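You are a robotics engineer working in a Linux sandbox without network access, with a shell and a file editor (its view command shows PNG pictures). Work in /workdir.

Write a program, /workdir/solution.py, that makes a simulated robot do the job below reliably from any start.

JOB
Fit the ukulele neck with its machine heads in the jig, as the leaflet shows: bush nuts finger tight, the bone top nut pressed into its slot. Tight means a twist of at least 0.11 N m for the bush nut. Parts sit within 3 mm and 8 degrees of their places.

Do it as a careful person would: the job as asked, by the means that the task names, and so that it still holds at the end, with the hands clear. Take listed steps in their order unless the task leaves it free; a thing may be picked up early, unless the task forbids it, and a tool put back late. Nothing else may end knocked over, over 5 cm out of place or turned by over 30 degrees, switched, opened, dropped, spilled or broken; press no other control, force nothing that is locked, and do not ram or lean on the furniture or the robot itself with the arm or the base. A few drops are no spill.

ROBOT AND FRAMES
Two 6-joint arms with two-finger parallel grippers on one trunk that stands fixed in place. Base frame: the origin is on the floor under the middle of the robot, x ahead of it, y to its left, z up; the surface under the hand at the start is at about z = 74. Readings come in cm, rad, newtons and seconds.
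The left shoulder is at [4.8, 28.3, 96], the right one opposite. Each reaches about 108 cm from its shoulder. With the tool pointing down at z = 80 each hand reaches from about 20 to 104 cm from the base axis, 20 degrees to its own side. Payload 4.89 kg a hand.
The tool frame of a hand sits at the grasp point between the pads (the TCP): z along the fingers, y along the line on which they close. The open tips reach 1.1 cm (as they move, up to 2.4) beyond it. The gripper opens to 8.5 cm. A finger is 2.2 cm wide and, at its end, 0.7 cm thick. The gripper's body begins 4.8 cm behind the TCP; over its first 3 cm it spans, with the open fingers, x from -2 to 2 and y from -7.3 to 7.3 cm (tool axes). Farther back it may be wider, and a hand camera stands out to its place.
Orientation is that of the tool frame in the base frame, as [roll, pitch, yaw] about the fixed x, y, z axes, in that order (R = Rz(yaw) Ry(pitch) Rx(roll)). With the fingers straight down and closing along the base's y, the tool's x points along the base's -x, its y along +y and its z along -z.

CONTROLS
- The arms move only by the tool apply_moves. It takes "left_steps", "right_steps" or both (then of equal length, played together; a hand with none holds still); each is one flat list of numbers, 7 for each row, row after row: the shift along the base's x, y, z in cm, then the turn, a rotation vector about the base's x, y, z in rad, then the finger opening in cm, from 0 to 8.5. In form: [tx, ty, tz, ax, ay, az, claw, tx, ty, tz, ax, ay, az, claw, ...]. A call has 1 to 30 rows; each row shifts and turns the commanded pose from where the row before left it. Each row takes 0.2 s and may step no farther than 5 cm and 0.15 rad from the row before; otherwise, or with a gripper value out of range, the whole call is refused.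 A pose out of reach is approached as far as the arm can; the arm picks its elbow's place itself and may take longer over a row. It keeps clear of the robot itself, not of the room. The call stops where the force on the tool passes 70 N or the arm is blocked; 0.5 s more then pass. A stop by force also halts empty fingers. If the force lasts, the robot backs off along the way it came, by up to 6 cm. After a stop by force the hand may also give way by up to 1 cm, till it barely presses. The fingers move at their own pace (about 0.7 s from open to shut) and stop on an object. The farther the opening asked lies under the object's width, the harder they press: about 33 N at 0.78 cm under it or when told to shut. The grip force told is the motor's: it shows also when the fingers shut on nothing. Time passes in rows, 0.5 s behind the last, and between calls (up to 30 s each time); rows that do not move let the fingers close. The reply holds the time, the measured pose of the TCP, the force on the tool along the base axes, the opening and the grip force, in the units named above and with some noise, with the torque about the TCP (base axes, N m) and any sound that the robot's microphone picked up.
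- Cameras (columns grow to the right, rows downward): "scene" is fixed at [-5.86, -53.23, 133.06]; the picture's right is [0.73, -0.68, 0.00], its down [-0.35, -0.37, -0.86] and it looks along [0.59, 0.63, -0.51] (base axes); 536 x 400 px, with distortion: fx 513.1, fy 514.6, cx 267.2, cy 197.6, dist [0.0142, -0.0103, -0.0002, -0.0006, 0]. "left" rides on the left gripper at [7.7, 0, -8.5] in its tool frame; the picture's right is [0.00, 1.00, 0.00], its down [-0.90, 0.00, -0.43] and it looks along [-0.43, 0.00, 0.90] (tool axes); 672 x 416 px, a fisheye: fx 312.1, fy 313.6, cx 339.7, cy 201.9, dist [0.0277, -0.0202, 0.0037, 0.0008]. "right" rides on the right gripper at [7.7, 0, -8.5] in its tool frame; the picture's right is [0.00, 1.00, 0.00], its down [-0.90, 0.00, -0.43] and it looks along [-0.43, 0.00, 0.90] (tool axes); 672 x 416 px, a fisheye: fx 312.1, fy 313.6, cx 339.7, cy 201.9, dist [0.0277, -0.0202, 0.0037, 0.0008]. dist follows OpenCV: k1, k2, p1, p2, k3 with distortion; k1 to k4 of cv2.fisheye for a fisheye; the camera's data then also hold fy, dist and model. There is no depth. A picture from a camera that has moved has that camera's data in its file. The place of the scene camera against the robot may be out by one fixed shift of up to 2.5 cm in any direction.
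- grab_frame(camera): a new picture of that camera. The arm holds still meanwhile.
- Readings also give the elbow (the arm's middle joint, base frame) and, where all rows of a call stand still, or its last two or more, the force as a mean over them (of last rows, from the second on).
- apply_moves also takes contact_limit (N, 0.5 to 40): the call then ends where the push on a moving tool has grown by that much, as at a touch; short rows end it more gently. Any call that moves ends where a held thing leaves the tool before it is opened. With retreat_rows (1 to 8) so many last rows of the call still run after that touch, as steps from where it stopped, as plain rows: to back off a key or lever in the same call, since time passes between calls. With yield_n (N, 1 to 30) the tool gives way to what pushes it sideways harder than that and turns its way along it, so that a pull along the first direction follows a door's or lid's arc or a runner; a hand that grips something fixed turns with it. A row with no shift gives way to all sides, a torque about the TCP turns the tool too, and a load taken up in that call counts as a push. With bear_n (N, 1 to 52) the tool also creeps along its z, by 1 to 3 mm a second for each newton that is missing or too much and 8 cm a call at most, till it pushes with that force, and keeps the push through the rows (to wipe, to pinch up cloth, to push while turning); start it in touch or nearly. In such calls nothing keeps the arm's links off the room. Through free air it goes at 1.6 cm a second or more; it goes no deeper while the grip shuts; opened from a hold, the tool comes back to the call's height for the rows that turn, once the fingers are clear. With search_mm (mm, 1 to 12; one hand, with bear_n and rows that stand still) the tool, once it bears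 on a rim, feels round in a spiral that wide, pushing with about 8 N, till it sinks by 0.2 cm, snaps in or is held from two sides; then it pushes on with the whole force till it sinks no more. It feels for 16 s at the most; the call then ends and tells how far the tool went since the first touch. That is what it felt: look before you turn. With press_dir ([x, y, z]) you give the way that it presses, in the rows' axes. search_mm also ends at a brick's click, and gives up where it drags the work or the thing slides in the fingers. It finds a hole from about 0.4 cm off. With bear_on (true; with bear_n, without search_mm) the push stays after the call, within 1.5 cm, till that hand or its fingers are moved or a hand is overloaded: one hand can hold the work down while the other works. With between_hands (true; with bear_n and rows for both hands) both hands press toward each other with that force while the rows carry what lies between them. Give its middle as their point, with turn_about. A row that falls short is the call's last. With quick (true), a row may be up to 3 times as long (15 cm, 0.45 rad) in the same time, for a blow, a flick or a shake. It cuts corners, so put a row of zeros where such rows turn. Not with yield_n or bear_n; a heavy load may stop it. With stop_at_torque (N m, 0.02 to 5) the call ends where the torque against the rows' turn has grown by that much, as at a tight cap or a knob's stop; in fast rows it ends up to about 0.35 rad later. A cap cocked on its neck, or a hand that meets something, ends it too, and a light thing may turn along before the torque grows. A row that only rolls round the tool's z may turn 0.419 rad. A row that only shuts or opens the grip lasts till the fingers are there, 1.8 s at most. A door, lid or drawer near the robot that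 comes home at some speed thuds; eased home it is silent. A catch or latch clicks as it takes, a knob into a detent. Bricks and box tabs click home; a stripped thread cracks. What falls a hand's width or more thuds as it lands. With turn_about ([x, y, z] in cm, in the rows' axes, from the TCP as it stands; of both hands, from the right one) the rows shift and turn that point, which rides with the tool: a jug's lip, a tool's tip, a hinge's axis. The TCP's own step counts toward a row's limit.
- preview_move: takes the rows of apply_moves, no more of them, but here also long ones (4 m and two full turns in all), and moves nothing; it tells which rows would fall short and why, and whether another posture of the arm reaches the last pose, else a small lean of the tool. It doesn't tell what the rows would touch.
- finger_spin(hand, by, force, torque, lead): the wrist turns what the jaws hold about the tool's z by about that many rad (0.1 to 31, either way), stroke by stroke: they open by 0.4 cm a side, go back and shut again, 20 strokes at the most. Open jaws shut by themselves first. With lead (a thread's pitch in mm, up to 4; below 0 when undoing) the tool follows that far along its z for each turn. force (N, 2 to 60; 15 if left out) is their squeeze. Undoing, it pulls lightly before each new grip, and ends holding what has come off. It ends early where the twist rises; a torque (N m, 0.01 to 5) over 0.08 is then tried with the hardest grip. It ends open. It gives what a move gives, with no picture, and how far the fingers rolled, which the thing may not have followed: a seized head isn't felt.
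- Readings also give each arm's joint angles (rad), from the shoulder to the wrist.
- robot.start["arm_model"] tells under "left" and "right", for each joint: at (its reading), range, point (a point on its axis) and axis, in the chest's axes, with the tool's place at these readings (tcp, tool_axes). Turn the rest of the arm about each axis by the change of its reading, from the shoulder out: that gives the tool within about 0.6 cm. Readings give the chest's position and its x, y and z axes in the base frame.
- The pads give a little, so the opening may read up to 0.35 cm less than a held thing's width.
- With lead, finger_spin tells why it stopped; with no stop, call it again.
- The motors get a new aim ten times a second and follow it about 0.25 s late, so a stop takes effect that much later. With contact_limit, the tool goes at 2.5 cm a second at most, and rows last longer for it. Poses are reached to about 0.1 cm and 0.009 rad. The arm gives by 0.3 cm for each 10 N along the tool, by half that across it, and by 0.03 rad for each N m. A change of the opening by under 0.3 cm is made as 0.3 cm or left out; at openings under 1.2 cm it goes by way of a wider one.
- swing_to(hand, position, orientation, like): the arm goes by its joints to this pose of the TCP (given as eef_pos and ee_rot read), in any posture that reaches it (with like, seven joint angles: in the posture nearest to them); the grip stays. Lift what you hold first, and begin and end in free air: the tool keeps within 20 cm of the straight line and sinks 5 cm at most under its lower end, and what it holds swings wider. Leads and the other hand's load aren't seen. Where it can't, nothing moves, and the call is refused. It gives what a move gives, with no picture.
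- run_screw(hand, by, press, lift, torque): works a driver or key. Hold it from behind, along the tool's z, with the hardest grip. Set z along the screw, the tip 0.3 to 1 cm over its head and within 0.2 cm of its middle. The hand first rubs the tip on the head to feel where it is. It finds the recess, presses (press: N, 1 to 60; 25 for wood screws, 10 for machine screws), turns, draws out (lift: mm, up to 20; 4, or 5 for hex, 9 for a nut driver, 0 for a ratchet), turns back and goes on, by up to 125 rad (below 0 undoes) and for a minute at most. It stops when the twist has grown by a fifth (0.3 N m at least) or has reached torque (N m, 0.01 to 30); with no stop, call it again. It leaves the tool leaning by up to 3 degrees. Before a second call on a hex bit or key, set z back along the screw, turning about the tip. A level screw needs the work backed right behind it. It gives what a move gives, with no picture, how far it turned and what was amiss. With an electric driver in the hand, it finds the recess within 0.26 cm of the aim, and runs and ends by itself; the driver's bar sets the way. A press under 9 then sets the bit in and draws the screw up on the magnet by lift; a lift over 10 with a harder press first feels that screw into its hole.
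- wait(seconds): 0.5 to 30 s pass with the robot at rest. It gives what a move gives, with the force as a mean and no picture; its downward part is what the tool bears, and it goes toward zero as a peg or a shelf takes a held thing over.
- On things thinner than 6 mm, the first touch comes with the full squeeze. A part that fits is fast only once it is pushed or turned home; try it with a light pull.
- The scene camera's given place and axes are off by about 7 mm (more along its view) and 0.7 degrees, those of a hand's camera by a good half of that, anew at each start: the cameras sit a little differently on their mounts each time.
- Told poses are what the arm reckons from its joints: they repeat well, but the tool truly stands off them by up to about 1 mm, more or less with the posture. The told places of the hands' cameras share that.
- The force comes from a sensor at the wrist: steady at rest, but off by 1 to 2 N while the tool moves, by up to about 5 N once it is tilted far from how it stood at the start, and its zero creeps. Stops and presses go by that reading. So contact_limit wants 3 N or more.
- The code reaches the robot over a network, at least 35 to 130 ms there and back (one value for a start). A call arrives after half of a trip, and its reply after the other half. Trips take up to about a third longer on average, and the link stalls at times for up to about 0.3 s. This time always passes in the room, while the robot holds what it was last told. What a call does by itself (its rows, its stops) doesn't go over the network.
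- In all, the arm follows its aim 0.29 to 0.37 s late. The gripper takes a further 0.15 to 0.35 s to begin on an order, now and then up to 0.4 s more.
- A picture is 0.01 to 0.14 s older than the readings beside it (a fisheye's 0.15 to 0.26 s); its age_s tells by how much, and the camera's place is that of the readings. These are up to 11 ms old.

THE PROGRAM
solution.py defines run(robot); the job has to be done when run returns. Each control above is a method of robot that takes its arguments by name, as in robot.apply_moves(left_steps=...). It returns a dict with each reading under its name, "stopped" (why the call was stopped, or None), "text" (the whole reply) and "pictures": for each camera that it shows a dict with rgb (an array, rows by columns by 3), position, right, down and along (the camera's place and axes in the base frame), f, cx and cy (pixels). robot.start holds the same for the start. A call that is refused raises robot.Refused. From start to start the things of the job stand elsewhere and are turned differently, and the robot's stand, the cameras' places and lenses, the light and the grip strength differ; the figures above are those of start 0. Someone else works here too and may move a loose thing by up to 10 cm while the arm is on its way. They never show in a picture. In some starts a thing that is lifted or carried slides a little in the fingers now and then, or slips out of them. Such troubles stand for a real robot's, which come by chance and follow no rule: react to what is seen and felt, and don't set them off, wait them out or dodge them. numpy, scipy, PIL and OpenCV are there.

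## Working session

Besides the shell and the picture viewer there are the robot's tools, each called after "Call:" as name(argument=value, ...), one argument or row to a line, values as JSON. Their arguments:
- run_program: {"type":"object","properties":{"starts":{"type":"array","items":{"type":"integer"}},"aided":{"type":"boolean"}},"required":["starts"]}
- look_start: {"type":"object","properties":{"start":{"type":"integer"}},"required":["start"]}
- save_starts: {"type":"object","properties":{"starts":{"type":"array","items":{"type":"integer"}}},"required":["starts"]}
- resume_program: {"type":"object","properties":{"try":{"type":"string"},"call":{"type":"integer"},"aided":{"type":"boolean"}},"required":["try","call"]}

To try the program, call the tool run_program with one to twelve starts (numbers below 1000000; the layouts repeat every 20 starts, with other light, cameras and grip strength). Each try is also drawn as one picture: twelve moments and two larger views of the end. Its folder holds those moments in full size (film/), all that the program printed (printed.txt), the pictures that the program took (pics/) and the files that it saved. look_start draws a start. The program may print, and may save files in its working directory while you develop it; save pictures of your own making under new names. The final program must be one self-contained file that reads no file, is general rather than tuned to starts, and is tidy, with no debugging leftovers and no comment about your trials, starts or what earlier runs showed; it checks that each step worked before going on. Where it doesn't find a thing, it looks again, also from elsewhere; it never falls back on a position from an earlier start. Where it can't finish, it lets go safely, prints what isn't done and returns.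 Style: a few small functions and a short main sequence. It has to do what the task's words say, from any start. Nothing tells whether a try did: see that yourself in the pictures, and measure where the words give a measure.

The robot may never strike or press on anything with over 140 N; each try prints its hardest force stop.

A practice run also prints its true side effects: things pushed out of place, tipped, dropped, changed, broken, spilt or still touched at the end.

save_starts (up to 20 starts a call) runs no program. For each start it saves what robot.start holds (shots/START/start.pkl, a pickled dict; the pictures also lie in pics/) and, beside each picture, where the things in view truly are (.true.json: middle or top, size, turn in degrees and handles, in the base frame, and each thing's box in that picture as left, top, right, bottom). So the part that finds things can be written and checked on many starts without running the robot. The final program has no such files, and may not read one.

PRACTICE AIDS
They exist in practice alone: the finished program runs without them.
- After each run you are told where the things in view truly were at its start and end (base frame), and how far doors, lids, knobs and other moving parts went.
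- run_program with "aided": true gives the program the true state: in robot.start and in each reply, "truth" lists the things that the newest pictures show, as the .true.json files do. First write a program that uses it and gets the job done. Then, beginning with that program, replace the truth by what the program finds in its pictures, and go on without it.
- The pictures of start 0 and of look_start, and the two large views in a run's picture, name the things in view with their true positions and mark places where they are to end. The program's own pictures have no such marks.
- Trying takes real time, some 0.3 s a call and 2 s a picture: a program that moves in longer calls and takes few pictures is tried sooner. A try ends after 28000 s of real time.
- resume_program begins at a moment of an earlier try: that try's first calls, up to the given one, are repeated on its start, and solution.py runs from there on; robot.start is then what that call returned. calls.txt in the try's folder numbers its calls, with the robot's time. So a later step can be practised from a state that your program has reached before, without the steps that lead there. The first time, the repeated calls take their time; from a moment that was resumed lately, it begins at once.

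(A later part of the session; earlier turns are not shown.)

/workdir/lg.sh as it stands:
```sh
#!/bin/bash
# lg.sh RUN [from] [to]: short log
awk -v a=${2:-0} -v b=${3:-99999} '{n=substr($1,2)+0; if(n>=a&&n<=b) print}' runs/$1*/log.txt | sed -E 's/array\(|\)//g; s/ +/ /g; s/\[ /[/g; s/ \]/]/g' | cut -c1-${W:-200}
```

```bash
cd /workdir; cat src/p7_job.py src/p8_neck.py
```

```text
# ---------------------------------------------------------------- the bench

class Bench:
    """The hands and what they have seen. The left one assembles; the right one brings what is far."""

    def __init__(self, robot):
        self.left, self.right = Hand(robot, "left"), Hand(robot, "right")
        self.jig = self.neck = self.views = self.sightings = self.inspection = self.inspected = self.neck_rest = None
        self.stale, self.surveys, self.blocked, self.refuted, self.ridges, self.turned_home = True, 0, [], [], [], set()
        self.nudges, self.presses, self.snapped = 0, 0, False

    def use(self, hand):
        (self.left if hand is self.right else self.right).park()
        return hand

    def survey(self):
        """Looks over the whole table, each time from other places."""
        shift, yaw = ((0, 0), (4, 0.9), (-4, -0.9))[self.surveys % 3]
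        self.surveys += 1
        self.sightings = None
        views = self.views = []
        for hand, ys in ((self.right, (-34, -18, -2)), (self.left, (42, 24, 6))):
            places = [(48, y) for y in ys] + [(68, y) for y in ys[::-1]]
            views += self.use(hand).look_from([Pose((x, y + shift, 94), pointing(yaw, 0.2)) for x, y in places])
        if self.jig is None:
            guess = find_jig(views)
            quality, jig = search(JIG, nearest(views, guess.p), [guess * Pose(R=turn(a * Z)) for a in span(0.06, 0.03)],
                                  shifts(0.7, 0.1, span(0.3, 0.3)), LEVEL)
            if quality < 0.45:
                raise Setback("the jig isn't found")
            self.jig = jig
        leads = blobs(views, TABLE + np.array([0.4, 1, 1.6] + [4.1, 4.9] * (self.neck is not None)))
        leads = [lead for lead in leads[(self.jig.inverse(leads)[:, :2] < (46, 12)).all(1)][:60] if nearest(views, lead)]
        self.sightings = {kind: sightings(kind, views, leads) for kind in (HEADS, WASHERS, NUTS, BONES)}
        self.stale = False

    def inspect(self):
        """Views of the jig, from which it or the neck on it is measured anew."""
        if self.inspected is not self.left.reply:
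            views = self.use(self.left).hover(self.jig(2 * X), HOVER + 1)
            if self.inspection is None:
                self.jig = search(JIG, views, [self.jig], shifts(0.3, 0.1), LEVEL)[1]
            seat = self.jig * NECK_SEAT
            quality, neck = search(NECK, views, [seat * Pose(R=turn(a * Z)) for a in span(0.04, 0.02)],
                                   shifts(0.3, 0.1, np.arange(-0.3, 2.5, 0.15)), LEVEL)
            self.neck = neck if quality > 0.33 and norm(neck.p - seat.p) < 0.35 else None
            self.inspection, self.inspected = views, self.left.reply
        return self.inspection

    def seats(self, kind):
        if kind is not HEADS and self.neck is None:
            raise Setback("the neck isn't seen in its place")
        return [(self.jig if kind is HEADS else self.neck) * seat for seat in kind.seats]

    def find(self, kind, filled):
        """The hand for the next loose part of a kind, its pose, and close views of it."""
        taken = [seat.p for seat in filled]
        for place, clear in self.sightings[kind]:
            if all(norm(place - other) > 1 for other in taken + self.refuted):
                hand = self.use(self.left if self.left.distance(place) < REACH else self.right)
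                views = hand.hover(place - max(0, self.jig.inverse(place)[1] - 3) * self.jig.R[:, 1], max(HOVER, place[2] + 7))
                quality, pose = locate(kind, views, place, kind.upright + kind.fallen, kind.radius + 0.6)
                if quality > kind.least and all(norm(pose.p - other) > 1 for other in taken):
                    self.refuted = []
                    return hand, pose, views
                self.refuted.append(place)
                if clear:
                    raise Setback(f"a {kind.name} isn't where it was last seen")
        self.refuted = []
        raise Setback(f"no loose {kind.name} is found")

    def expect(self, kind, place):
        """Notes where a part was let go, to be looked for there first."""
        self.sightings[kind] = chain([(place, True)], self.sightings[kind])

    def free_spot(self, hand, pitch):
        """A tool pose on bare table, in reach of both hands, that leaves room for the hand."""
        bare = cv2.GaussianBlur(np.float32(likeness(chart(self.views, TABLE)[..., :2], BARE)), (0, 0), 1) > 0.4
        room = (CELL * ndimage.distance_transform_edt(np.pad(bare, 1))[1:-1, 1:-1])[::6, ::6].ravel()
        spots = CELLS[::6, ::6].reshape(-1, 3) + TABLE * Z
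        cost = 0.04 * norm(spots - self.jig.p) - np.minimum(room, 5.5) + 9 * (self.jig.inverse(spots)[:, 1] > 0)
        cost += np.maximum(0, np.maximum(self.left.distance(spots), hand.distance(spots)) - 76)
        best = np.argsort(cost)[:120]
        sideways = PI / 2 * np.sign(-hand.base[1]) * (pitch > 0.5)
        tools = [Pose(spot, pointing(hand.heading(spot) + sideways, pitch)) for spot in spots[best]]
        clashes = clash(self, [tool + 2.4 * Z for tool in tools], [3] * len(tools), self.views)
        return tools[np.argmin(cost[best] + 0.2 * clashes)]


# ---------------------------------------------------------------- handling

def fitting_pose(bench, kind, held, seat):
    """The handiest tool pose that puts a held part in its seat, and its cost."""
    tools = [seat * Pose(R=R) * held.inverse for R in spins(kind.turns)]
    costs = [0.02 * abs(bench.left.wrist(tool)) + 9 * (abs(bench.left.wrist(tool)) > WRIST)
             + 0.1 * max(0, (bench.jig.inverse * tool)([7.7 * X, -25 * Z])[:, 1].max() - 6) for tool in tools]
    return tools[np.argmin(costs)], min(costs)


def choose_grasp(bench, hand, kind, part, seat, views):
    """The cheapest grasp that is clear of everything else and hasn't failed before."""
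    options = []
    for cost, tool, held, grip, fits in grasps(kind, part, on_ridge(bench, kind, part)):
        if abs(hand.wrist(tool)) < WRIST:
            fitting = fitting_pose(bench, kind, held, seat)[1] if fits and hand is bench.left else 9
            cost += sum(2 * np.exp(-(norm(tool(2.4 * Z) - bad(2.4 * Z)) / 0.6) ** 2 - (norm(np.cross(tool.R[:, 1], bad.R[:, 1])) / 0.4) ** 2)
                        for bad in bench.blocked)
            options.append((cost + min(fitting, 1.5), tool, held, grip, fitting < 1.5))
    options = sorted(options, key=lambda option: option[0])[:500]
    if not options:
        raise Setback(f"the {kind.name} lies so that it can't be taken")
    clashes = clash(bench, [option[1] for option in options], [option[3].width + 1.2 for option in options],
                    views + nearest(bench.views, part.p))
    return options[np.argmin([option[0] + 0.5 * more for option, more in zip(options, clashes)])][1:]


def take(bench, hand, tool, grip, spare, gap=1.2):
    """Feels down to a grasp, or to `spare` short of it, and shuts the fingers; true if they hold the part."""
    hand.claw, start = grip.width + gap, tool + -2.5 * tool.up
    hand.travel(Pose(at_height(start.p, max(HOVER, start.p[2] + 2)), tool.R))
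    if hand.feel(start.p - hand.pose.p, 0.5) < 0.4:
        hand.settle(start, 0.07)
        hand.tare = hand.weigh()
        if hand.feel(2.5 * tool.up, 0.25) < spare:
            if grip.grounded:
                hand.feel(-0.6 * Z)
                hand.go(hand.pose + -0.2 * Z)
            hand.grip(grip.shut)
            if hand.holds and abs(hand.width - grip.width) < 0.3:
                return True
            hand.grip(hand.width + gap)
    bench.blocked.append(tool)
    hand.draw_back()
    return False


def comes_away(hand):
    """Lifts a small part a little; where something heavier comes with it, puts it back and lets go."""
    hand.go(hand.pose + 0.5 * Z)
    if hand.weigh() - hand.tare < 1.45:
        return True
    hand.feel(-0.6 * Z)
    hand.let_go()
    return False


def carry(hand, tool):
    """Takes what is held to a tool pose and makes sure that it is still there."""
    hand.travel(tool)
    if not hand.holds:
        raise Setback("the part has slipped out")


def check_hold(hand, kind):
    """Measures the part in the fingers; false if it has slid."""
    views, held = [hand.look_inside()], hand.held
    spin, still = 0.3 * (kind is HEADS) + 0.001, 0.002
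    quality, seen = search(kind.model, views, [held * Pose(R=turn(a * Z)) for a in span(spin, 0.05)], shifts(0, 1),
                           (0.1, still, still, still, still, spin))
    slides = np.array([(x, 0, z) for x in span(1.4, 0.07) for z in span(1.2, 0.3)])
    other, slid = search(kind.model, views, [Pose(held.p, turn(a * Y) @ held.R) for a in span(0.5, 0.1)], slides,
                         (0.2, still, 0.2, still, 0.1, spin))
    firm = quality > max(0.25, 0.7 * other) and abs(seen.p[0] - held.p[0]) < 0.2
    hand.held = seen if firm else slid
    return firm


def insert(hand, tool, slack):
    """Lowers the held part into its seat, trying a little aside where it catches."""
    hand.go(tool + 3.2 * Z, 1)
    hand.settle(tool + 2.6 * Z, 0.07)
    if hand.feel(-1.5 * Z, 0.25) > 0.3:
        return False
    for aside in [(0, 0)] + ring(0.08, 4) + ring(0.15, 6):
        hand.settle(tool + at_height(aside, 1.1))
        if hand.feel((tool.p[2] - 0.15 - hand.pose.p[2]) * Z, 0.1) < slack + 0.15:
            return True
        hand.go(hand.pose + 0.5 * Z)
    return False


def set_down(bench, hand, kind):
    """Puts the held part on a free spot, as upright as the hand can, to be taken afresh."""
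    tool = bench.free_spot(hand, release_pitch(hand.held)[0])
    tool = Pose(tool.p - tool.R @ hand.held.p, tool.R)
    lowest = min(tool(shell(hand.width))[:, 2].min(), (tool * hand.held)(kind.model[:, :3])[:, 2].min())
    tool += (TABLE - lowest) * Z
    carry(hand, Pose(at_height(tool.p, HOVER + 1.5), tool.R))
    hand.go(tool + 2.5 * Z, 1.5, rest=1)
    hand.feel(-4 * Z, 0.2)
    bench.expect(kind, at_height(hand.pose(hand.held.p), TABLE + 0.4))
    hand.let_go(1.6)


def bring(bench, kind, seat, filled):
    """Takes a loose part and puts it in the seat, or else on a free spot."""
    hand, part, views = bench.find(kind, filled)
    if on_ridge(bench, kind, part):
        bench.ridges.append(part.p)
    tool, held, grip, fits = choose_grasp(bench, hand, kind, part, seat, views)
    depth = tip_length(grip.width) - held(grip.pose.p)[2]
    if not take(bench, hand, tool, grip, max(0.15, depth - grip.shallowest)):
        return bench.expect(kind, part.p)
    hand.kind, hand.held = kind, held + (tool.p - hand.pose.p) @ tool.R * (1, 0, 1)
    if not comes_away(hand):
        bench.blocked.append(tool)
        return bench.expect(kind, part.p)
    if fits:
        tool = fitting_pose(bench, kind, hand.held, seat)[0]
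        carry(hand, Pose(at_height(tool.p, HOVER + 1.5 * (kind is HEADS)), tool.R))
        if check_hold(hand, kind) and insert(hand, fitting_pose(bench, kind, hand.held, seat)[0], kind.slack):
            bench.expect(kind, seat.p + 0.5 * Z)
            return hand.let_go()
        hand.rise(HOVER + 1.5)
    set_down(bench, hand, kind)


def fill(bench, kind):
    """Brings a part to the next empty seat; true once none is empty."""
    views = bench.inspect()
    filled, empty = [], []
    for seat in bench.seats(kind):
        (filled if seated(kind, views, seat) else empty).append(seat)
    if empty:
        bring(bench, kind, empty[0], filled)
    return not empty


# ---------------------------------------------------------------- the neck

NECK_SEAT = Pose(2.48 * Z)
NECK_GRIPS = [Grip(Pose((14.5, 0, tip_length(4) - 0.35), pointing(yaw)), 3.95, 0, 0) for yaw in (PI, 0)]


def locate_neck(views, guess):
    turns = products([turn(a * Z) @ guess.R for a in span(0.06, 0.03)], [turn(a * Y) for a in span(0.09, 0.03)],
                     [turn(a * X) for a in span(0.24, 0.24)])
    quality, neck = search(NECK, views, [Pose(guess.p, R) for R in turns], shifts(1.2, 0.15, span(1.5, 0.3)))
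    if quality < 0.4:
        raise Setback("the neck isn't found")
    return neck


def take_neck(bench, guess):
    """Grips the neck at its centre of weight."""
    hand = bench.use(bench.right)
    neck = locate_neck(hand.hover(guess(6 * X), HOVER + 3), guess)
    grip = min(NECK_GRIPS, key=lambda grip: abs(hand.wrist(neck * grip.pose)) > WRIST)
    if not take(bench, hand, neck * grip.pose, grip, 0.6, gap=2.5):
        raise Setback("the grip on the neck missed")
    hand.kind, hand.held = None, hand.pose.inverse * neck
    hand.held.p[1] = -hand.held.R[1] @ at_height(grip.pose.p, 0)
    bench.neck_rest = bench.neck_rest or neck


def carry_neck(bench, goal):
    """Brings the neck level and high above a pose, turning it in front of the jig."""
    hand, height = bench.right, bench.jig.p[2] + 6.4
    neck = hand.pose * hand.held
    way = [Pose(at_height(neck.p, height), neck.R), Pose(at_height(neck.p, height), turn(neck.yaw * Z))]
    if abs(wrap(neck.yaw - goal.yaw)) > 0.4:
        way += [Pose(at_height(bench.jig((14.5, -18, 0)), height), turn(yaw * Z)) * Pose(-14.5 * X) for yaw in (neck.yaw, goal.yaw)]
    for pose in way + [Pose(at_height(goal.p, height), turn(goal.yaw * Z))]:
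        hand.go(pose * hand.held.inverse, 1.5, 0.07)
        if not hand.holds:
            raise Setback("the neck has slipped out")


def look_beside(bench):
    """Two views of the pockets from the side away from the heel."""
    return bench.left.look_from([bench.jig * Pose((-2, 0, 11.8), pointing(yaw)) for yaw in (-0.8, 0.8)])


def lower_neck(bench, goal):
    """Brings the holes over the posts under the left hand's eye and lowers the neck, circling where it catches."""
    hand = bench.right
    for _ in range(4):
        neck = locate_neck(look_beside(bench), hand.pose * hand.held)
        hand.held = hand.pose.inverse * neck
        off = goal.inverse * neck
        hand.settle((goal + 3.4 * Z) * hand.held.inverse)
        if norm(off.p[:2]) < 0.15 and norm(turn_of(off.R)) < 0.02:
            break
    floor = (goal * hand.held.inverse).p[2]
    hand.feel((floor - 0.3 - hand.pose.p[2]) * Z, 0.15)
    for radius in (0.08, 0.13, 0.18, 0.24):
        if hand.pose.p[2] > floor + 0.2:
            path = [(0, 0), *ring(radius, 8), (radius, 0)] + [(0, 0)] * 6
            hand.rows([np.r_[step, 0, 0, 0, 0] for step in np.diff(path, axis=0)], bear_n=6)
    return hand.pose.p[2] < floor + 0.6


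def put_neck_back(bench):
    hand = bench.right
    hand.rise(HOVER)
    bench.left.park()
    carry_neck(bench, bench.neck_rest)
    hand.feel((TABLE + 1.2 - (hand.pose * hand.held).p[2]) * Z, 0.25)
    hand.let_go(2.2)


def fit_neck(bench):
    """Puts the neck on the posts; true once it is seen there."""
    bench.inspect()
    if bench.neck is not None:
        return True
    guess = find_neck(bench.views)
    guess = locate_neck(nearest(bench.views, guess(5 * X), 5), guess)
    if norm((guess.p - bench.jig.p)[:2]) < 9:
        take_neck(bench, guess)
        put_neck_back(bench)
        raise Setback("the neck lay askew on the jig")
    if fill(bench, HEADS):
        views = look_beside(bench)
        jig = search(JIG, views, [bench.jig], shifts(0.2, 0.1), LEVEL)[1]
        posts = [fit(HEAD, jig * seat, views, (1, 1, 0.001, 0.001, 0.001, 0.5)).p for seat in HEADS.seats]
        take_neck(bench, guess)
        goal = Pose(np.mean(posts, 0), jig.R) * NECK_SEAT
        carry_neck(bench, goal)
        if not lower_neck(bench, goal):
            put_neck_back(bench)
            raise Setback("the neck caught on the posts")
        bench.right.let_go(2.2)
        bench.left.rise(HOVER + 10)
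        bench.stale = True
    return False


# ---------------------------------------------------------------- tightening and pressing

TWIST = 0.17
PRESS = 28


def spin_nut(hand, seat, yaw, angle):
    """Turns the nut on a seat, which stands at a yaw, up to three times by the angle; true if it came home."""
    def grasp():
        return hand.handiest(Pose(seat.p + (tip_length(1.6) - 0.08) * Z, pointing(yaw + a)) for a in circle(6))
    hand.claw = 2.7
    hand.travel(Pose(at_height(seat.p, HOVER), grasp().R))
    hand.settle(grasp() + 2.6 * Z, 0.07)
    if hand.feel(-2.6 * Z, 0.3) > 0.4:
        raise Setback("the fingers met something beside a nut")
    for _ in range(3 if angle > 0 else 1):
        hand.settle(grasp())
        home, yaw = hand.spin(angle, TWIST if angle > 0 else 1), hand.pose.yaw
        if home:
            break
    hand.let_go(0.3)
    return home


def straighten(bench):
    """Where the neck has swung off the jig's middle line, shuts the fingers round it there; true if it lay straight."""
    if abs(bench.jig.inverse(bench.neck(NECK_GRIPS[0].pose.p))[1]) < 0.14 + 0.02 * bench.nudges:
        return True
    bench.nudges += 1
    tool = bench.left.handiest(bench.jig * NECK_SEAT * grip.pose for grip in NECK_GRIPS)
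    if take(bench, bench.left, tool, NECK_GRIPS[0], 0.6, gap=2.5):
        bench.left.let_go(2.2)
    return False


def tighten(bench):
    """Turns the next loose nut on; true once all have reached the torque and sit on their washers."""
    if not (fill(bench, NUTS) and straighten(bench)):
        return False
    for k, seat in enumerate(bench.seats(NUTS)):
        nut = seated(NUTS, bench.inspect(), seat)
        if k not in bench.turned_home:
            if spin_nut(bench.left, seat, nut.yaw, 18):
                bench.turned_home.add(k)
            return False
        if (nut.p - seat.p)[2] > 0.25:
            bench.turned_home.remove(k)
            spin_nut(bench.left, seat, nut.yaw, -5)
            return False
    return True


def press(hand, bone, force):
    """Presses on the bone nut with the shut fingers; true if it snaps home and stays there."""
    tool = hand.handiest(Pose(bone.p + (0.55 + tip_length(0)) * Z, pointing(bone.yaw + a)) for a in circle(2))
    hand.claw, hand.sounds = 0, ""
    hand.travel(Pose(at_height(tool.p, HOVER + 1), tool.R))
    hand.settle(tool + 0.8 * Z, 0.07)
    if hand.feel(-1.3 * Z) < 0.9:
        hand.rows([STILL] * 15, bear_n=force)
    hand.draw_back()
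    return hand.sounds.rfind("snap") > hand.sounds.rfind("pop")


def fit_bone(bench):
    """Sets the bone nut into its slot and presses it; true once it has snapped in or stands right down."""
    if not fill(bench, BONES):
        bench.presses, bench.snapped = 0, False
        return False
    seat, = bench.seats(BONES)
    bone = seated(BONES, bench.inspect(), seat)
    if bench.snapped or bench.presses > 2 and (bone.p - seat.p)[2] < 0.07:
        return True
    bench.snapped = press(bench.left, bone, min(PRESS + 5 * bench.presses, 40))
    bench.presses += 1
    return False


# ---------------------------------------------------------------- the job

def recover(bench):
    """Puts down whatever is still held and raises the hands."""
    for hand in (bench.left, bench.right):
        if hand.held is not None and hand.holds:
            hand.rise(HOVER + 1.5)
            if hand.kind is None:
                put_neck_back(bench)
            else:
                set_down(bench, hand, hand.kind)
        hand.held = None
        hand.rise(HOVER + 2)
        hand.claw = OPEN


def work(step, bench):
    """One go at a step, after a fresh look over the table if that is due."""
    if bench.stale:
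        recover(bench)
        bench.survey()
    return step(bench)


def withdraw(bench):
    recover(bench)
    bench.left.park()
    bench.right.park()
    return True


def persist(bench, action, tries):
    """Repeats an action until it finds its work done."""
    for _ in range(tries):
        try:
            if action(bench):
                return True
        except (Setback, bench.left.robot.Refused) as setback:
            print(f"Trying again: {setback}")
            bench.stale = True
    return False


STEPS = (("machine heads into the jig", partial(fill, kind=HEADS), 36), ("neck onto the posts", fit_neck, 14),
         ("washers onto the posts", partial(fill, kind=WASHERS), 40), ("bush nuts onto the posts", partial(fill, kind=NUTS), 40),
         ("bush nuts tight", tighten, 32), ("bone nut into its slot", fit_bone, 24))


def run(robot):
    bench = Bench(robot)
    for k, (name, step, tries) in enumerate(STEPS):
        if not persist(bench, partial(work, step), tries):
            print("Not done:", "; ".join(name for name, *_ in STEPS[k:]))
            break
        print("Done:", name)
    if not persist(bench, withdraw, 4):
        print("Not done: hands clear")
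```

```bash
cd /workdir; cat x12.py 2>/dev/null || cat src/x12.py; cat src/x5.py | head -120; ls runs/052_start220; grep -n -i -E "spin|torque" runs/052_start221/log.txt | head -40 | cut -c1-260
```

```text
# ---- dev: measure the twist of finished nuts
def measure(bench):
    h=bench.left;V=bench.inspect()
    for seat,way in zip(bench.seats(NUTS)[:2],(1,-1)):
        nut=seated(NUTS,V,seat)
        tool=h.handiest(Pose(seat.p+(tip_length(1.6)-.08)*Z,pointing(nut.yaw+a)) for a in circle(6))
        h.claw=2.7;h.travel(Pose(at_height(seat.p,HOVER),tool.R));h.settle(tool+2.6*Z,.07);h.feel(-2.6*Z,.3);h.settle(tool)
        def tq():
            r=[]
            for _ in range(3): h.rows([STILL]*2);r.append(h.reply['left_torque'][2])
            return np.mean(r)
        t0=tq();y0=h.pose.yaw;h.grip(0);out=[f"grip {tq()-t0:.3f}"]
        for k in range(9):
            h.rows([np.r_[0,0,0,0,0,-way*.03]]);out.append(f"{np.degrees(wrap(h.pose.yaw-y0)):.0f}:{tq()-t0:.3f}")
        log('TWIST','tighten' if way>0 else 'loosen',*out);h.let_go(1)
    return True
STEPS=STEPS+(('measure',measure,1),)


# ---- dev logging
import pickle, time, os, traceback
np.set_printoptions(suppress=True,precision=2,linewidth=250)
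Pose.__repr__=lambda s:f"<{s.p.round(2)} y{np.degrees(s.yaw):.1f} t{np.degrees(s.tilt):.1f}>"
Kind.__repr__=lambda s:s.name
Grip.__repr__=lambda s:f"grip{s.width}"
Hand.__repr__=lambda s:s.side
Bench.__repr__=lambda s:''
View.__repr__=lambda s:f"#{s.index}"
DEV=dict(calls=0,time=0,truth=[],views=[],pics=0,t0=time.time())
import builtins
_print=builtins.print
def log(*a):
    with open('log.txt','a') as f: _print(f"[{DEV['calls']} {DEV['time']:.0f}s]",*a,file=f)
def short(x):
    if isinstance(x,(float,np.floating)): return f"{x:.2f}"
    if isinstance(x,(list,tuple)): return '['+','.join(map(short,x))+']' if len(x)<8 else f'[{len(x)}]'
    return repr(x) if not isinstance(x,np.bool_) else str(x)
def traced(f,when=lambda *a,**k:True,args=True):
    def g(*a,**k):
        try: r=f(*a,**k)
        except Exception as e:
            log(f.__name__,*(map(short,a) if args else ()),'RAISED',repr(e)[:200]);raise
        if when(*a,**k): log(f.__name__,*(map(short,a) if args else ()),'->',short(r))
        return r
    return g
def tr(name): return ' '.join(f"{t['centre']}y{t['yaw']:.0f}t{t['tilt']:.0f}" for t in DEV['truth'] if name in t['name'] and 'stand' not in t['name'])
_view=View.__init__
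def _init(self,picture,camera,tool=None,width=None,balance=0):
    _view(self,picture,camera,tool,width,balance);self.index=picture.get('index')
    if tool is not None:
        with open('views.pkl','ab') as f: pickle.dump(dict({k:picture[k] for k in('f','fy','cx','cy','dist','index')},cam=(camera.p,camera.R),tool=(tool.p,tool.R),width=width,balance=balance,truth=[t for t in picture['truth'] if any(n in t['name'] for n in('machine','bush','bone','ukulele'))]),f)
View.__init__=_init
_search=search
def search(model,views,poses,shifts,give=FREE,keep=6):
    r=_search(model,views,poses,shifts,give,keep);who=traceback.extract_stack(limit=2)[0].name
    if who=='seated': DEV.setdefault('seat',[]).append(f"{r[0]:.2f}{(poses[0].inverse*r[1]).p}")
    elif who!='locate': log('   search',who,short(views),short(r))
    return r
_seated=seated
def seated(kind,views,seat):
    r=_seated(kind,views,seat);log('   seated',kind,DEV['seat'].pop(),r is not None);return r
locate=traced(locate,lambda kind,views,place,turns,radius:radius>kind.radius)
for n in('choose_grasp','take','check_hold','insert','set_down','lower_neck','take_neck','put_neck_back','press'): globals()[n]=traced(globals()[n],args=n in('set_down',))
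_grip=Hand.grip
def _g(self,claw):
    _grip(self,claw)
    if 1<claw<1.5: log('   grip',claw,self.width,self.reply[self.side+'_gripper_force'])
Hand.grip=_g
Hand.feel=traced(Hand.feel);Hand.spin=traced(Hand.spin);Bench.free_spot=traced(Bench.free_spot);Bench.survey=traced(Bench.survey)
_settle=Hand.settle
def _s(self,target,within=0.04):
    n=DEV['calls'];DEV['trace']=[];DEV['target']=(self.side,target);_settle(self,target,within);DEV['target']=None
Hand.settle=_s
_rows=Hand.rows
def _r(self,rows,**o):
    _rows(self,rows,**o)
    if 'bear_n' in o: log('   bear',o,self.pose)
    if DEV.get('target'): t=DEV['target'][1];DEV['trace'].append(' '.join('%d'%round(v) for v in np.r_[100*(self.pose.p-t.p)[:2],1000*norm(turn_of(t.R@self.pose.R.T))]))
Hand.rows=_r
_inspect=Bench.inspect
def inspect(self):
    r=_inspect(self);log('INSPECT',self.jig,self.neck and self.jig.inverse*self.neck,'truth neck',tr('ukulele neck'),f"real {time.time()-DEV['t0']:.0f}");return r
Bench.inspect=inspect
def print(*a,**k): _print(*a,**k);log('PRINT',*a)
def watch(robot):
    def wrap_call(name):
        f=getattr(robot,name)
        def g(**k):
            r=f(**k);DEV['calls']+=1;DEV['time']=r.get('time',DEV['time'])
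            if name=='grab_frame':
                DEV['truth']=r.get('truth',[]);r['pictures'][k['camera']].update(index=DEV['calls'],truth=DEV['truth'])
            heard=[l for l in r['text'].split('\n') if l.startswith('heard')] if name!='grab_frame' else []
            if heard or r['stopped'] and 'as much as was asked' not in r['stopped']: log('   !!',name,r['stopped'],heard)
            return r
        setattr(robot,name,g)
    for name in('apply_moves','grab_frame','finger_spin'): wrap_call(name)
_run=run
def run(robot):
    watch(robot)
    try: _run(robot)
    finally: log('END',f"real {time.time()-DEV['t0']:.0f}")
_weigh=Hand.weigh
def _w(self):
    before=-self.reply[self.side+'_ft_force'][2];r=_weigh(self);log('   weigh',before,r,self.tare);return r
Hand.weigh=_w
calls.txt
film
film.png
log.txt
pics
printed.txt
solution.py
views.pkl
326:[605 1081s] spin left 18 0.17 -> False
327:[615 1158s] spin left 18 0.17 -> False
328:[618 1179s]    !! finger_spin the twist at the wrist rose to the torque asked for []
329:[618 1179s] spin left 18 0.17 -> True
341:[634 1267s] spin left 18 0.17 -> False
342:[637 1338s] spin left 18 0.17 -> False
343:[647 1367s]    !! finger_spin the twist at the wrist rose to the torque asked for []
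344:[647 1367s] spin left 18 0.17 -> True
358:[662 1453s] spin left 18 0.17 -> False
359:[665 1523s] spin left 18 0.17 -> False
360:[667 1543s]    !! finger_spin the twist at the wrist rose to the torque asked for []
361:[667 1543s] spin left 18 0.17 -> True
377:[681 1628s] spin left 18 0.17 -> False
378:[683 1698s] spin left 18 0.17 -> False
379:[693 1745s]    !! finger_spin the twist at the wrist rose to the torque asked for []
380:[693 1745s] spin left 18 0.17 -> True
```

```bash
cd /workdir; W=230 ./lg.sh 052_start234 990 1090 | grep -v -E "INSPECT" | head -70
```

```text
[995 2347s] search inspect [#991,#993,#995] [0.52,<[73.95 14.61 77.66] y-90.0 t0.0>]
[995 2347s] seated bone nut 0.35[0.1 0.2 0.04] False
[1001 2354s] locate bone nut [#997,#999,#1001] [62.62, 9.98, 74.4] [270] 2.60 -> [0.69,<[62.59 10.01 74.25] y-35.6 t97.6>]
[1001 2354s] choose_grasp -> [<[62.52 10.01 76.4] y149.7 t173.1>,<[0.2 -0. 2.15] y-180.0 t75.6>,grip3.55,False]
[1003 2361s] feel left [0.05, 0.01, -5.12] 0.50 -> -0.06
[1005 2364s] weigh -0.3 -0.25 -0.27
[1006 2367s] feel left [0.27, -0.12, -2.48] 0.25 -> 0.02
[1007 2369s] take -> True
[1009 2371s] weigh 0.5 0.5 -0.25
[1009 2371s] free_spot left -0.30 -> <[62.5 10. 74.] y150.5 t162.8>
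[1013 2381s] feel left [-0., -0., -4.] 0.20 -> 1.31
[1016 2386s] set_down left bone nut -> None
[1023 2397s] search inspect [#1019,#1021,#1023] [0.54,<[73.97 14.62 77.64] y-90.0 t0.0>]
[1023 2397s] seated bone nut 0.37[-0.05 -0.06 -0.84] False
[1029 2404s] locate bone nut [#1025,#1027,#1029] [62.47, 10. , 74.4] [270] 2.60 -> [0.66,<[62.51 10. 74.27] y-35.3 t98.5>]
[1029 2404s] choose_grasp -> [<[62.44 10. 76.42] y150.0 t173.1>,<[0.2 0. 2.14] y-180.0 t74.6>,grip3.55,False]
[1031 2411s] feel left [-0.01, -0.04, -5.09] 0.50 -> -0.00
[1033 2414s] weigh -0.3 -0.27 -0.25
[1034 2417s] feel left [0.28, -0.12, -2.48] 0.25 -> -0.04
[1035 2419s] take -> True
[1037 2422s] weigh -0.3 -0.12 -0.27
[1037 2422s] free_spot left -0.30 -> <[62.5 10. 74.] y150.5 t162.8>
[1041 2432s] feel left [-0., -0., -4.] 0.20 -> 1.36
[1044 2436s] set_down left bone nut -> None
[1051 2448s] search inspect [#1047,#1049,#1051] [0.51,<[73.96 14.6 77.67] y-90.0 t0.0>]
[1051 2448s] seated bone nut 0.38[-0.07 0.06 -0.79] False
[1057 2455s] locate bone nut [#1053,#1055,#1057] [62.54, 9.93, 74.4] [270] 2.60 -> [0.69,<[62.58 9.89 74.31] y-32.5 t97.9>]
[1057 2455s] choose_grasp -> [<[62.52 9.9 76.46] y150.5 t173.1>,<[0.2 0. 2.14] y-180.0 t75.2>,grip3.55,False]
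[1059 2462s] feel left [0. , -0.01, -5.07] 0.50 -> 0.05
[1061 2465s] weigh -0.4 -0.51 -0.27
[1062 2468s] feel left [0.27, -0.13, -2.48] 0.25 -> -0.02
[1063 2470s] take -> True
[1065 2472s] weigh 0.4 0.26 -0.51
[1065 2472s] free_spot left -0.30 -> <[62.5 10. 74.] y150.5 t162.8>
[1069 2482s] feel left [-0., -0., -4.] 0.20 -> 1.35
[1072 2487s] set_down left bone nut -> None
[1079 2498s] search inspect [#1075,#1077,#1079] [0.53,<[73.96 14.62 77.67] y-90.0 t0.0>]
[1079 2498s] seated bone nut 0.38[-0.06 0.07 -0.79] False
[1085 2505s] locate bone nut [#1081,#1083,#1085] [62.57, 9.95, 74.4] [270] 2.60 -> [0.66,<[62.61 9.94 74.26] y-37.1 t95.2>]
[1085 2505s] choose_grasp -> [<[62.54 9.95 76.44] y150.7 t173.1>,<[0.2 0. 2.17] y-180.0 t78.0>,grip3.55,False]
[1087 2513s] feel left [-0.02, -0.07, -5.18] 0.50 -> -0.02
[1089 2516s] weigh 0.2 0.23 -0.51
[1090 2519s] feel left [0.28, -0.12, -2.48] 0.25 -> -0.03
```

```bash
cd /workdir; cat build.sh; cat src/x10.py src/x11.py src/x7.py 2>/dev/null || cat x10.py x11.py x7.py; sed -n 598,625p runs/052_start221/calls.txt | cut -c1-200; W=200 ./lg.sh 052_start221 596 650 | grep -v seated
```

```text
#!/bin/bash
# build.sh [extra parts]: concatenates the source parts into solution.py
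cd /workdir/src; cat p[0-9]_*.py "$@" > ../solution.py; python3 -m py_compile ../solution.py

# ---- dev: go on from the middle of an earlier try
_run2=run
def run(robot):
    global STEPS
    r=robot.apply_moves(left_steps=[0,0,0,0,0,0,8.5]*5,right_steps=[0,0,0,0,0,0,8.5]*5)
    pics={s:robot.grab_frame(camera=s)['pictures'][s] for s in('left','right')}
    robot.start=dict(r,pictures=pics,arm_model={s:dict(point=[(6,y,0)]) for s,y in(('left',42),('right',-42))})
    def first(bench): bench.inspect();bench.stale=True;return True
    STEPS=(('first',first,1),)+STEPS[FROM:UPTO]
    _run2(robot)
_bench2=Bench.__init__
def _b2(self,robot): _bench2(self,robot);self.jig=Pose((*JIGAT,75.2),turn(-PI/2*Z)) if JIGAT else None
Bench.__init__=_b2
FROM,UPTO,JIGAT=6,7,(73.95,9.55)
_grasps=grasps
def grasps(kind,part): return [g for g in _grasps(kind,part) if g[1].tilt<2.7]
def practise(bench):
    bench.inspect();h=bench.left
    h.rows([STILL]*4);_print([k for k in h.reply if 'force' in k],[l for l in h.reply['text'].splitlines() if 'force' in l])
    for kind in (NUTS,NUTS,NUTS,BONES,BONES):
        try: bring(bench,kind,bench.seats(kind)[0],[])
        except Setback as e: print(e);recover(bench);bench.survey()
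    return True
STEPS=STEPS[:6]+(('practise',practise,1),)

def devhand(robot,side='left',claw=0.0):
    h=Hand.__new__(Hand);h.robot=robot;h.side=side;h.claw=claw;h.base=np.array([6,42. if side=='left' else -42,0]);h.held=None;h.sounds=''
    h.note(robot.apply_moves(**{side+'_steps':[0,0,0,0,0,0,claw]*2}));return h
def run(robot):
    h=devhand(robot,'left',4.8)
    def f(tag): print(tag,h.pose.p.round(2),np.round(h.reply['left_ft_force'],2),np.round(h.reply['left_torque'],3),h.width)
    r=robot.grab_frame(camera='left');print([(t['name'],t['centre']) for t in r['truth'] if 'neck' in t['name']])
    for pitch in(0,.45):
      tool=Pose((73.95,9.55-5.49,77.9+tip_length(3.55)+1.1*np.sin(pitch)*.5),pointing(PI/2,pitch));tool+=2.2*(tool.up*(-1,-1,0))
      h.claw=4.8;h.travel(Pose(at_height(tool.p,85),tool.R));f('hover')
      h.go(tool+2.5*Z,rest=2);f('above')
      for k in(1,2,3,3): h.rows([STILL]*k);f(f'still{k}')
      h.feel(-2.5*Z,.25);f('down');h.grip(0);f('gripped')
      for d in(.3,.3,.3): h.go(h.pose+d*Z,.3,rest=3);f('lift')
      h.feel(-1.0*Z,.15);h.grip(4.8);f('open');h.go(h.pose+2*Z,rest=3);f('off')
    r=robot.grab_frame(camera='left');print([(t['name'],t['centre']) for t in r['truth'] if 'neck' in t['name']])
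598 1004.4 s grab_frame
599 1006.8 s apply_moves
600 1006.9 s grab_frame
601 1010.5 s apply_moves
602 1011.9 s apply_moves
603 1014.4 s apply_moves
604 1015.8 s apply_moves
605 1080.8 s finger_spin
606 1084.9 s apply_moves
607 1086.1 s apply_moves
608 1087.2 s apply_moves
609 1088.3 s apply_moves
610 1089.5 s apply_moves
611 1090.6 s apply_moves
612 1091.8 s apply_moves
613 1092.9 s apply_moves
614 1094.1 s apply_moves
615 1158.2 s finger_spin
616 1162.4 s apply_moves
617 1163.5 s apply_moves
618 1179.3 s finger_spin
619 1180.4 s apply_moves
620 1182.4 s apply_moves
621 1184.1 s apply_moves
622 1185.9 s apply_moves
623 1186.0 s grab_frame
624 1188.3 s apply_moves
625 1188.4 s grab_frame
[600 1007s] search inspect [#596,#598,#600] [0.53,<[64.04 9.52 77.76] y-89.9 t0.0>]
[600 1007s] INSPECT <[63.99 9.62 75.28] y-89.8 t0.0> <[0.1 0.05 2.48] y-0.1 t0.0> truth neck [64.0, -5.3, 77.5]y-90t0 real 1479
[600 1007s] PRINT Done: bush nuts onto the posts
[600 1007s] INSPECT <[63.99 9.62 75.28] y-89.8 t0.0> <[0.1 0.05 2.48] y-0.1 t0.0> truth neck [64.0, -5.3, 77.5]y-90t0 real 1480
[600 1007s] INSPECT <[63.99 9.62 75.28] y-89.8 t0.0> <[0.1 0.05 2.48] y-0.1 t0.0> truth neck [64.0, -5.3, 77.5]y-90t0 real 1480
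[603 1014s] feel left [-0. , -0. , -2.6] 0.30 -> 0.02
[605 1081s] spin left 18 0.17 -> False
[615 1158s] spin left 18 0.17 -> False
[618 1179s] !! finger_spin the twist at the wrist rose to the torque asked for []
[618 1179s] spin left 18 0.17 -> True
[627 1191s] search inspect [#623,#625,#627] [0.54,<[64.01 9.56 77.73] y-89.5 t0.0>]
[627 1191s] INSPECT <[63.99 9.62 75.28] y-89.8 t0.0> <[0.06 0.02 2.45] y0.3 t0.0> truth neck [64.1, -5.2, 77.5]y-90t0 real 1807
[627 1191s] INSPECT <[63.99 9.62 75.28] y-89.8 t0.0> <[0.06 0.02 2.45] y0.3 t0.0> truth neck [64.1, -5.2, 77.5]y-90t0 real 1808
[627 1191s] INSPECT <[63.99 9.62 75.28] y-89.8 t0.0> <[0.06 0.02 2.45] y0.3 t0.0> truth neck [64.1, -5.2, 77.5]y-90t0 real 1808
[630 1198s] feel left [-0. , -0. , -2.6] 0.30 -> 0.00
[634 1267s] spin left 18 0.17 -> False
[637 1338s] spin left 18 0.17 -> False
[647 1367s] !! finger_spin the twist at the wrist rose to the torque asked for []
[647 1367s] spin left 18 0.17 -> True
```

```bash
cd /workdir; ls; ls runs | tr '\n' ' '; grep -l -i "twist" runs/*/printed.txt | head -20
```

```text
__pycache__
an.sh
build.sh
ed.py
ins.py
lg.sh
lint.py
mem.sh
pics
runs
shots
solution.py
src
src_bak1
src_bak2
src_bak3
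src_old
start0
tr.py
v
vt.py
002_start1 003_start0 004_start0 005_start0 006_start0 006_start1 006_start12 006_start2 007_start0 008_start0 009_start0 010_start0 011_start0 012_start0 013_start20 013_start40 013_start60 013_start80 014_start0 014_start100 014_start120 014_start140 014_start40 014_start80 015_start80 016_start80 017_start80 018_start100 018_start20 018_start60 018_start80 019_start20 020_start20 021_start20 022_start20 023_start20 024_start20 025_start20 025_start21 025_start22 025_start23 025_start24 025_start25 025_start26 025_start27 025_start28 025_start29 026_start30 026_start31 026_start32 026_start33 026_start34 026_start35 026_start36 026_start37 026_start38 026_start39 027_start20 027_start25 028_start41 028_start42 028_start43 028_start44 029_start42 030_start42 031_start42 032_start42 033_start42 034_start42 035_start42 036_start46 036_start52 036_start54 036_start62 037_start46 037_start52 037_start54 037_start62 038_start52 039_start52 040_start54 041_start54 042_start46 043_start161 043_start172 043_start173 043_start174 044_start46 045_start46 046_start46 047_start46 048_start180 048_start183 048_start184 048_start185 048_start187 048_start189 048_start195 048_start197 049_start46 050_start202 050_start205 050_start208 050_start209 050_start210 050_start211 050_start215 050_start216 050_start218 050_start219 051_start46 052_start220 052_start221 052_start223 052_start224 052_start226 052_start227 052_start232 052_start233 052_start234 052_start235 runs/023_start20/printed.txt
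```

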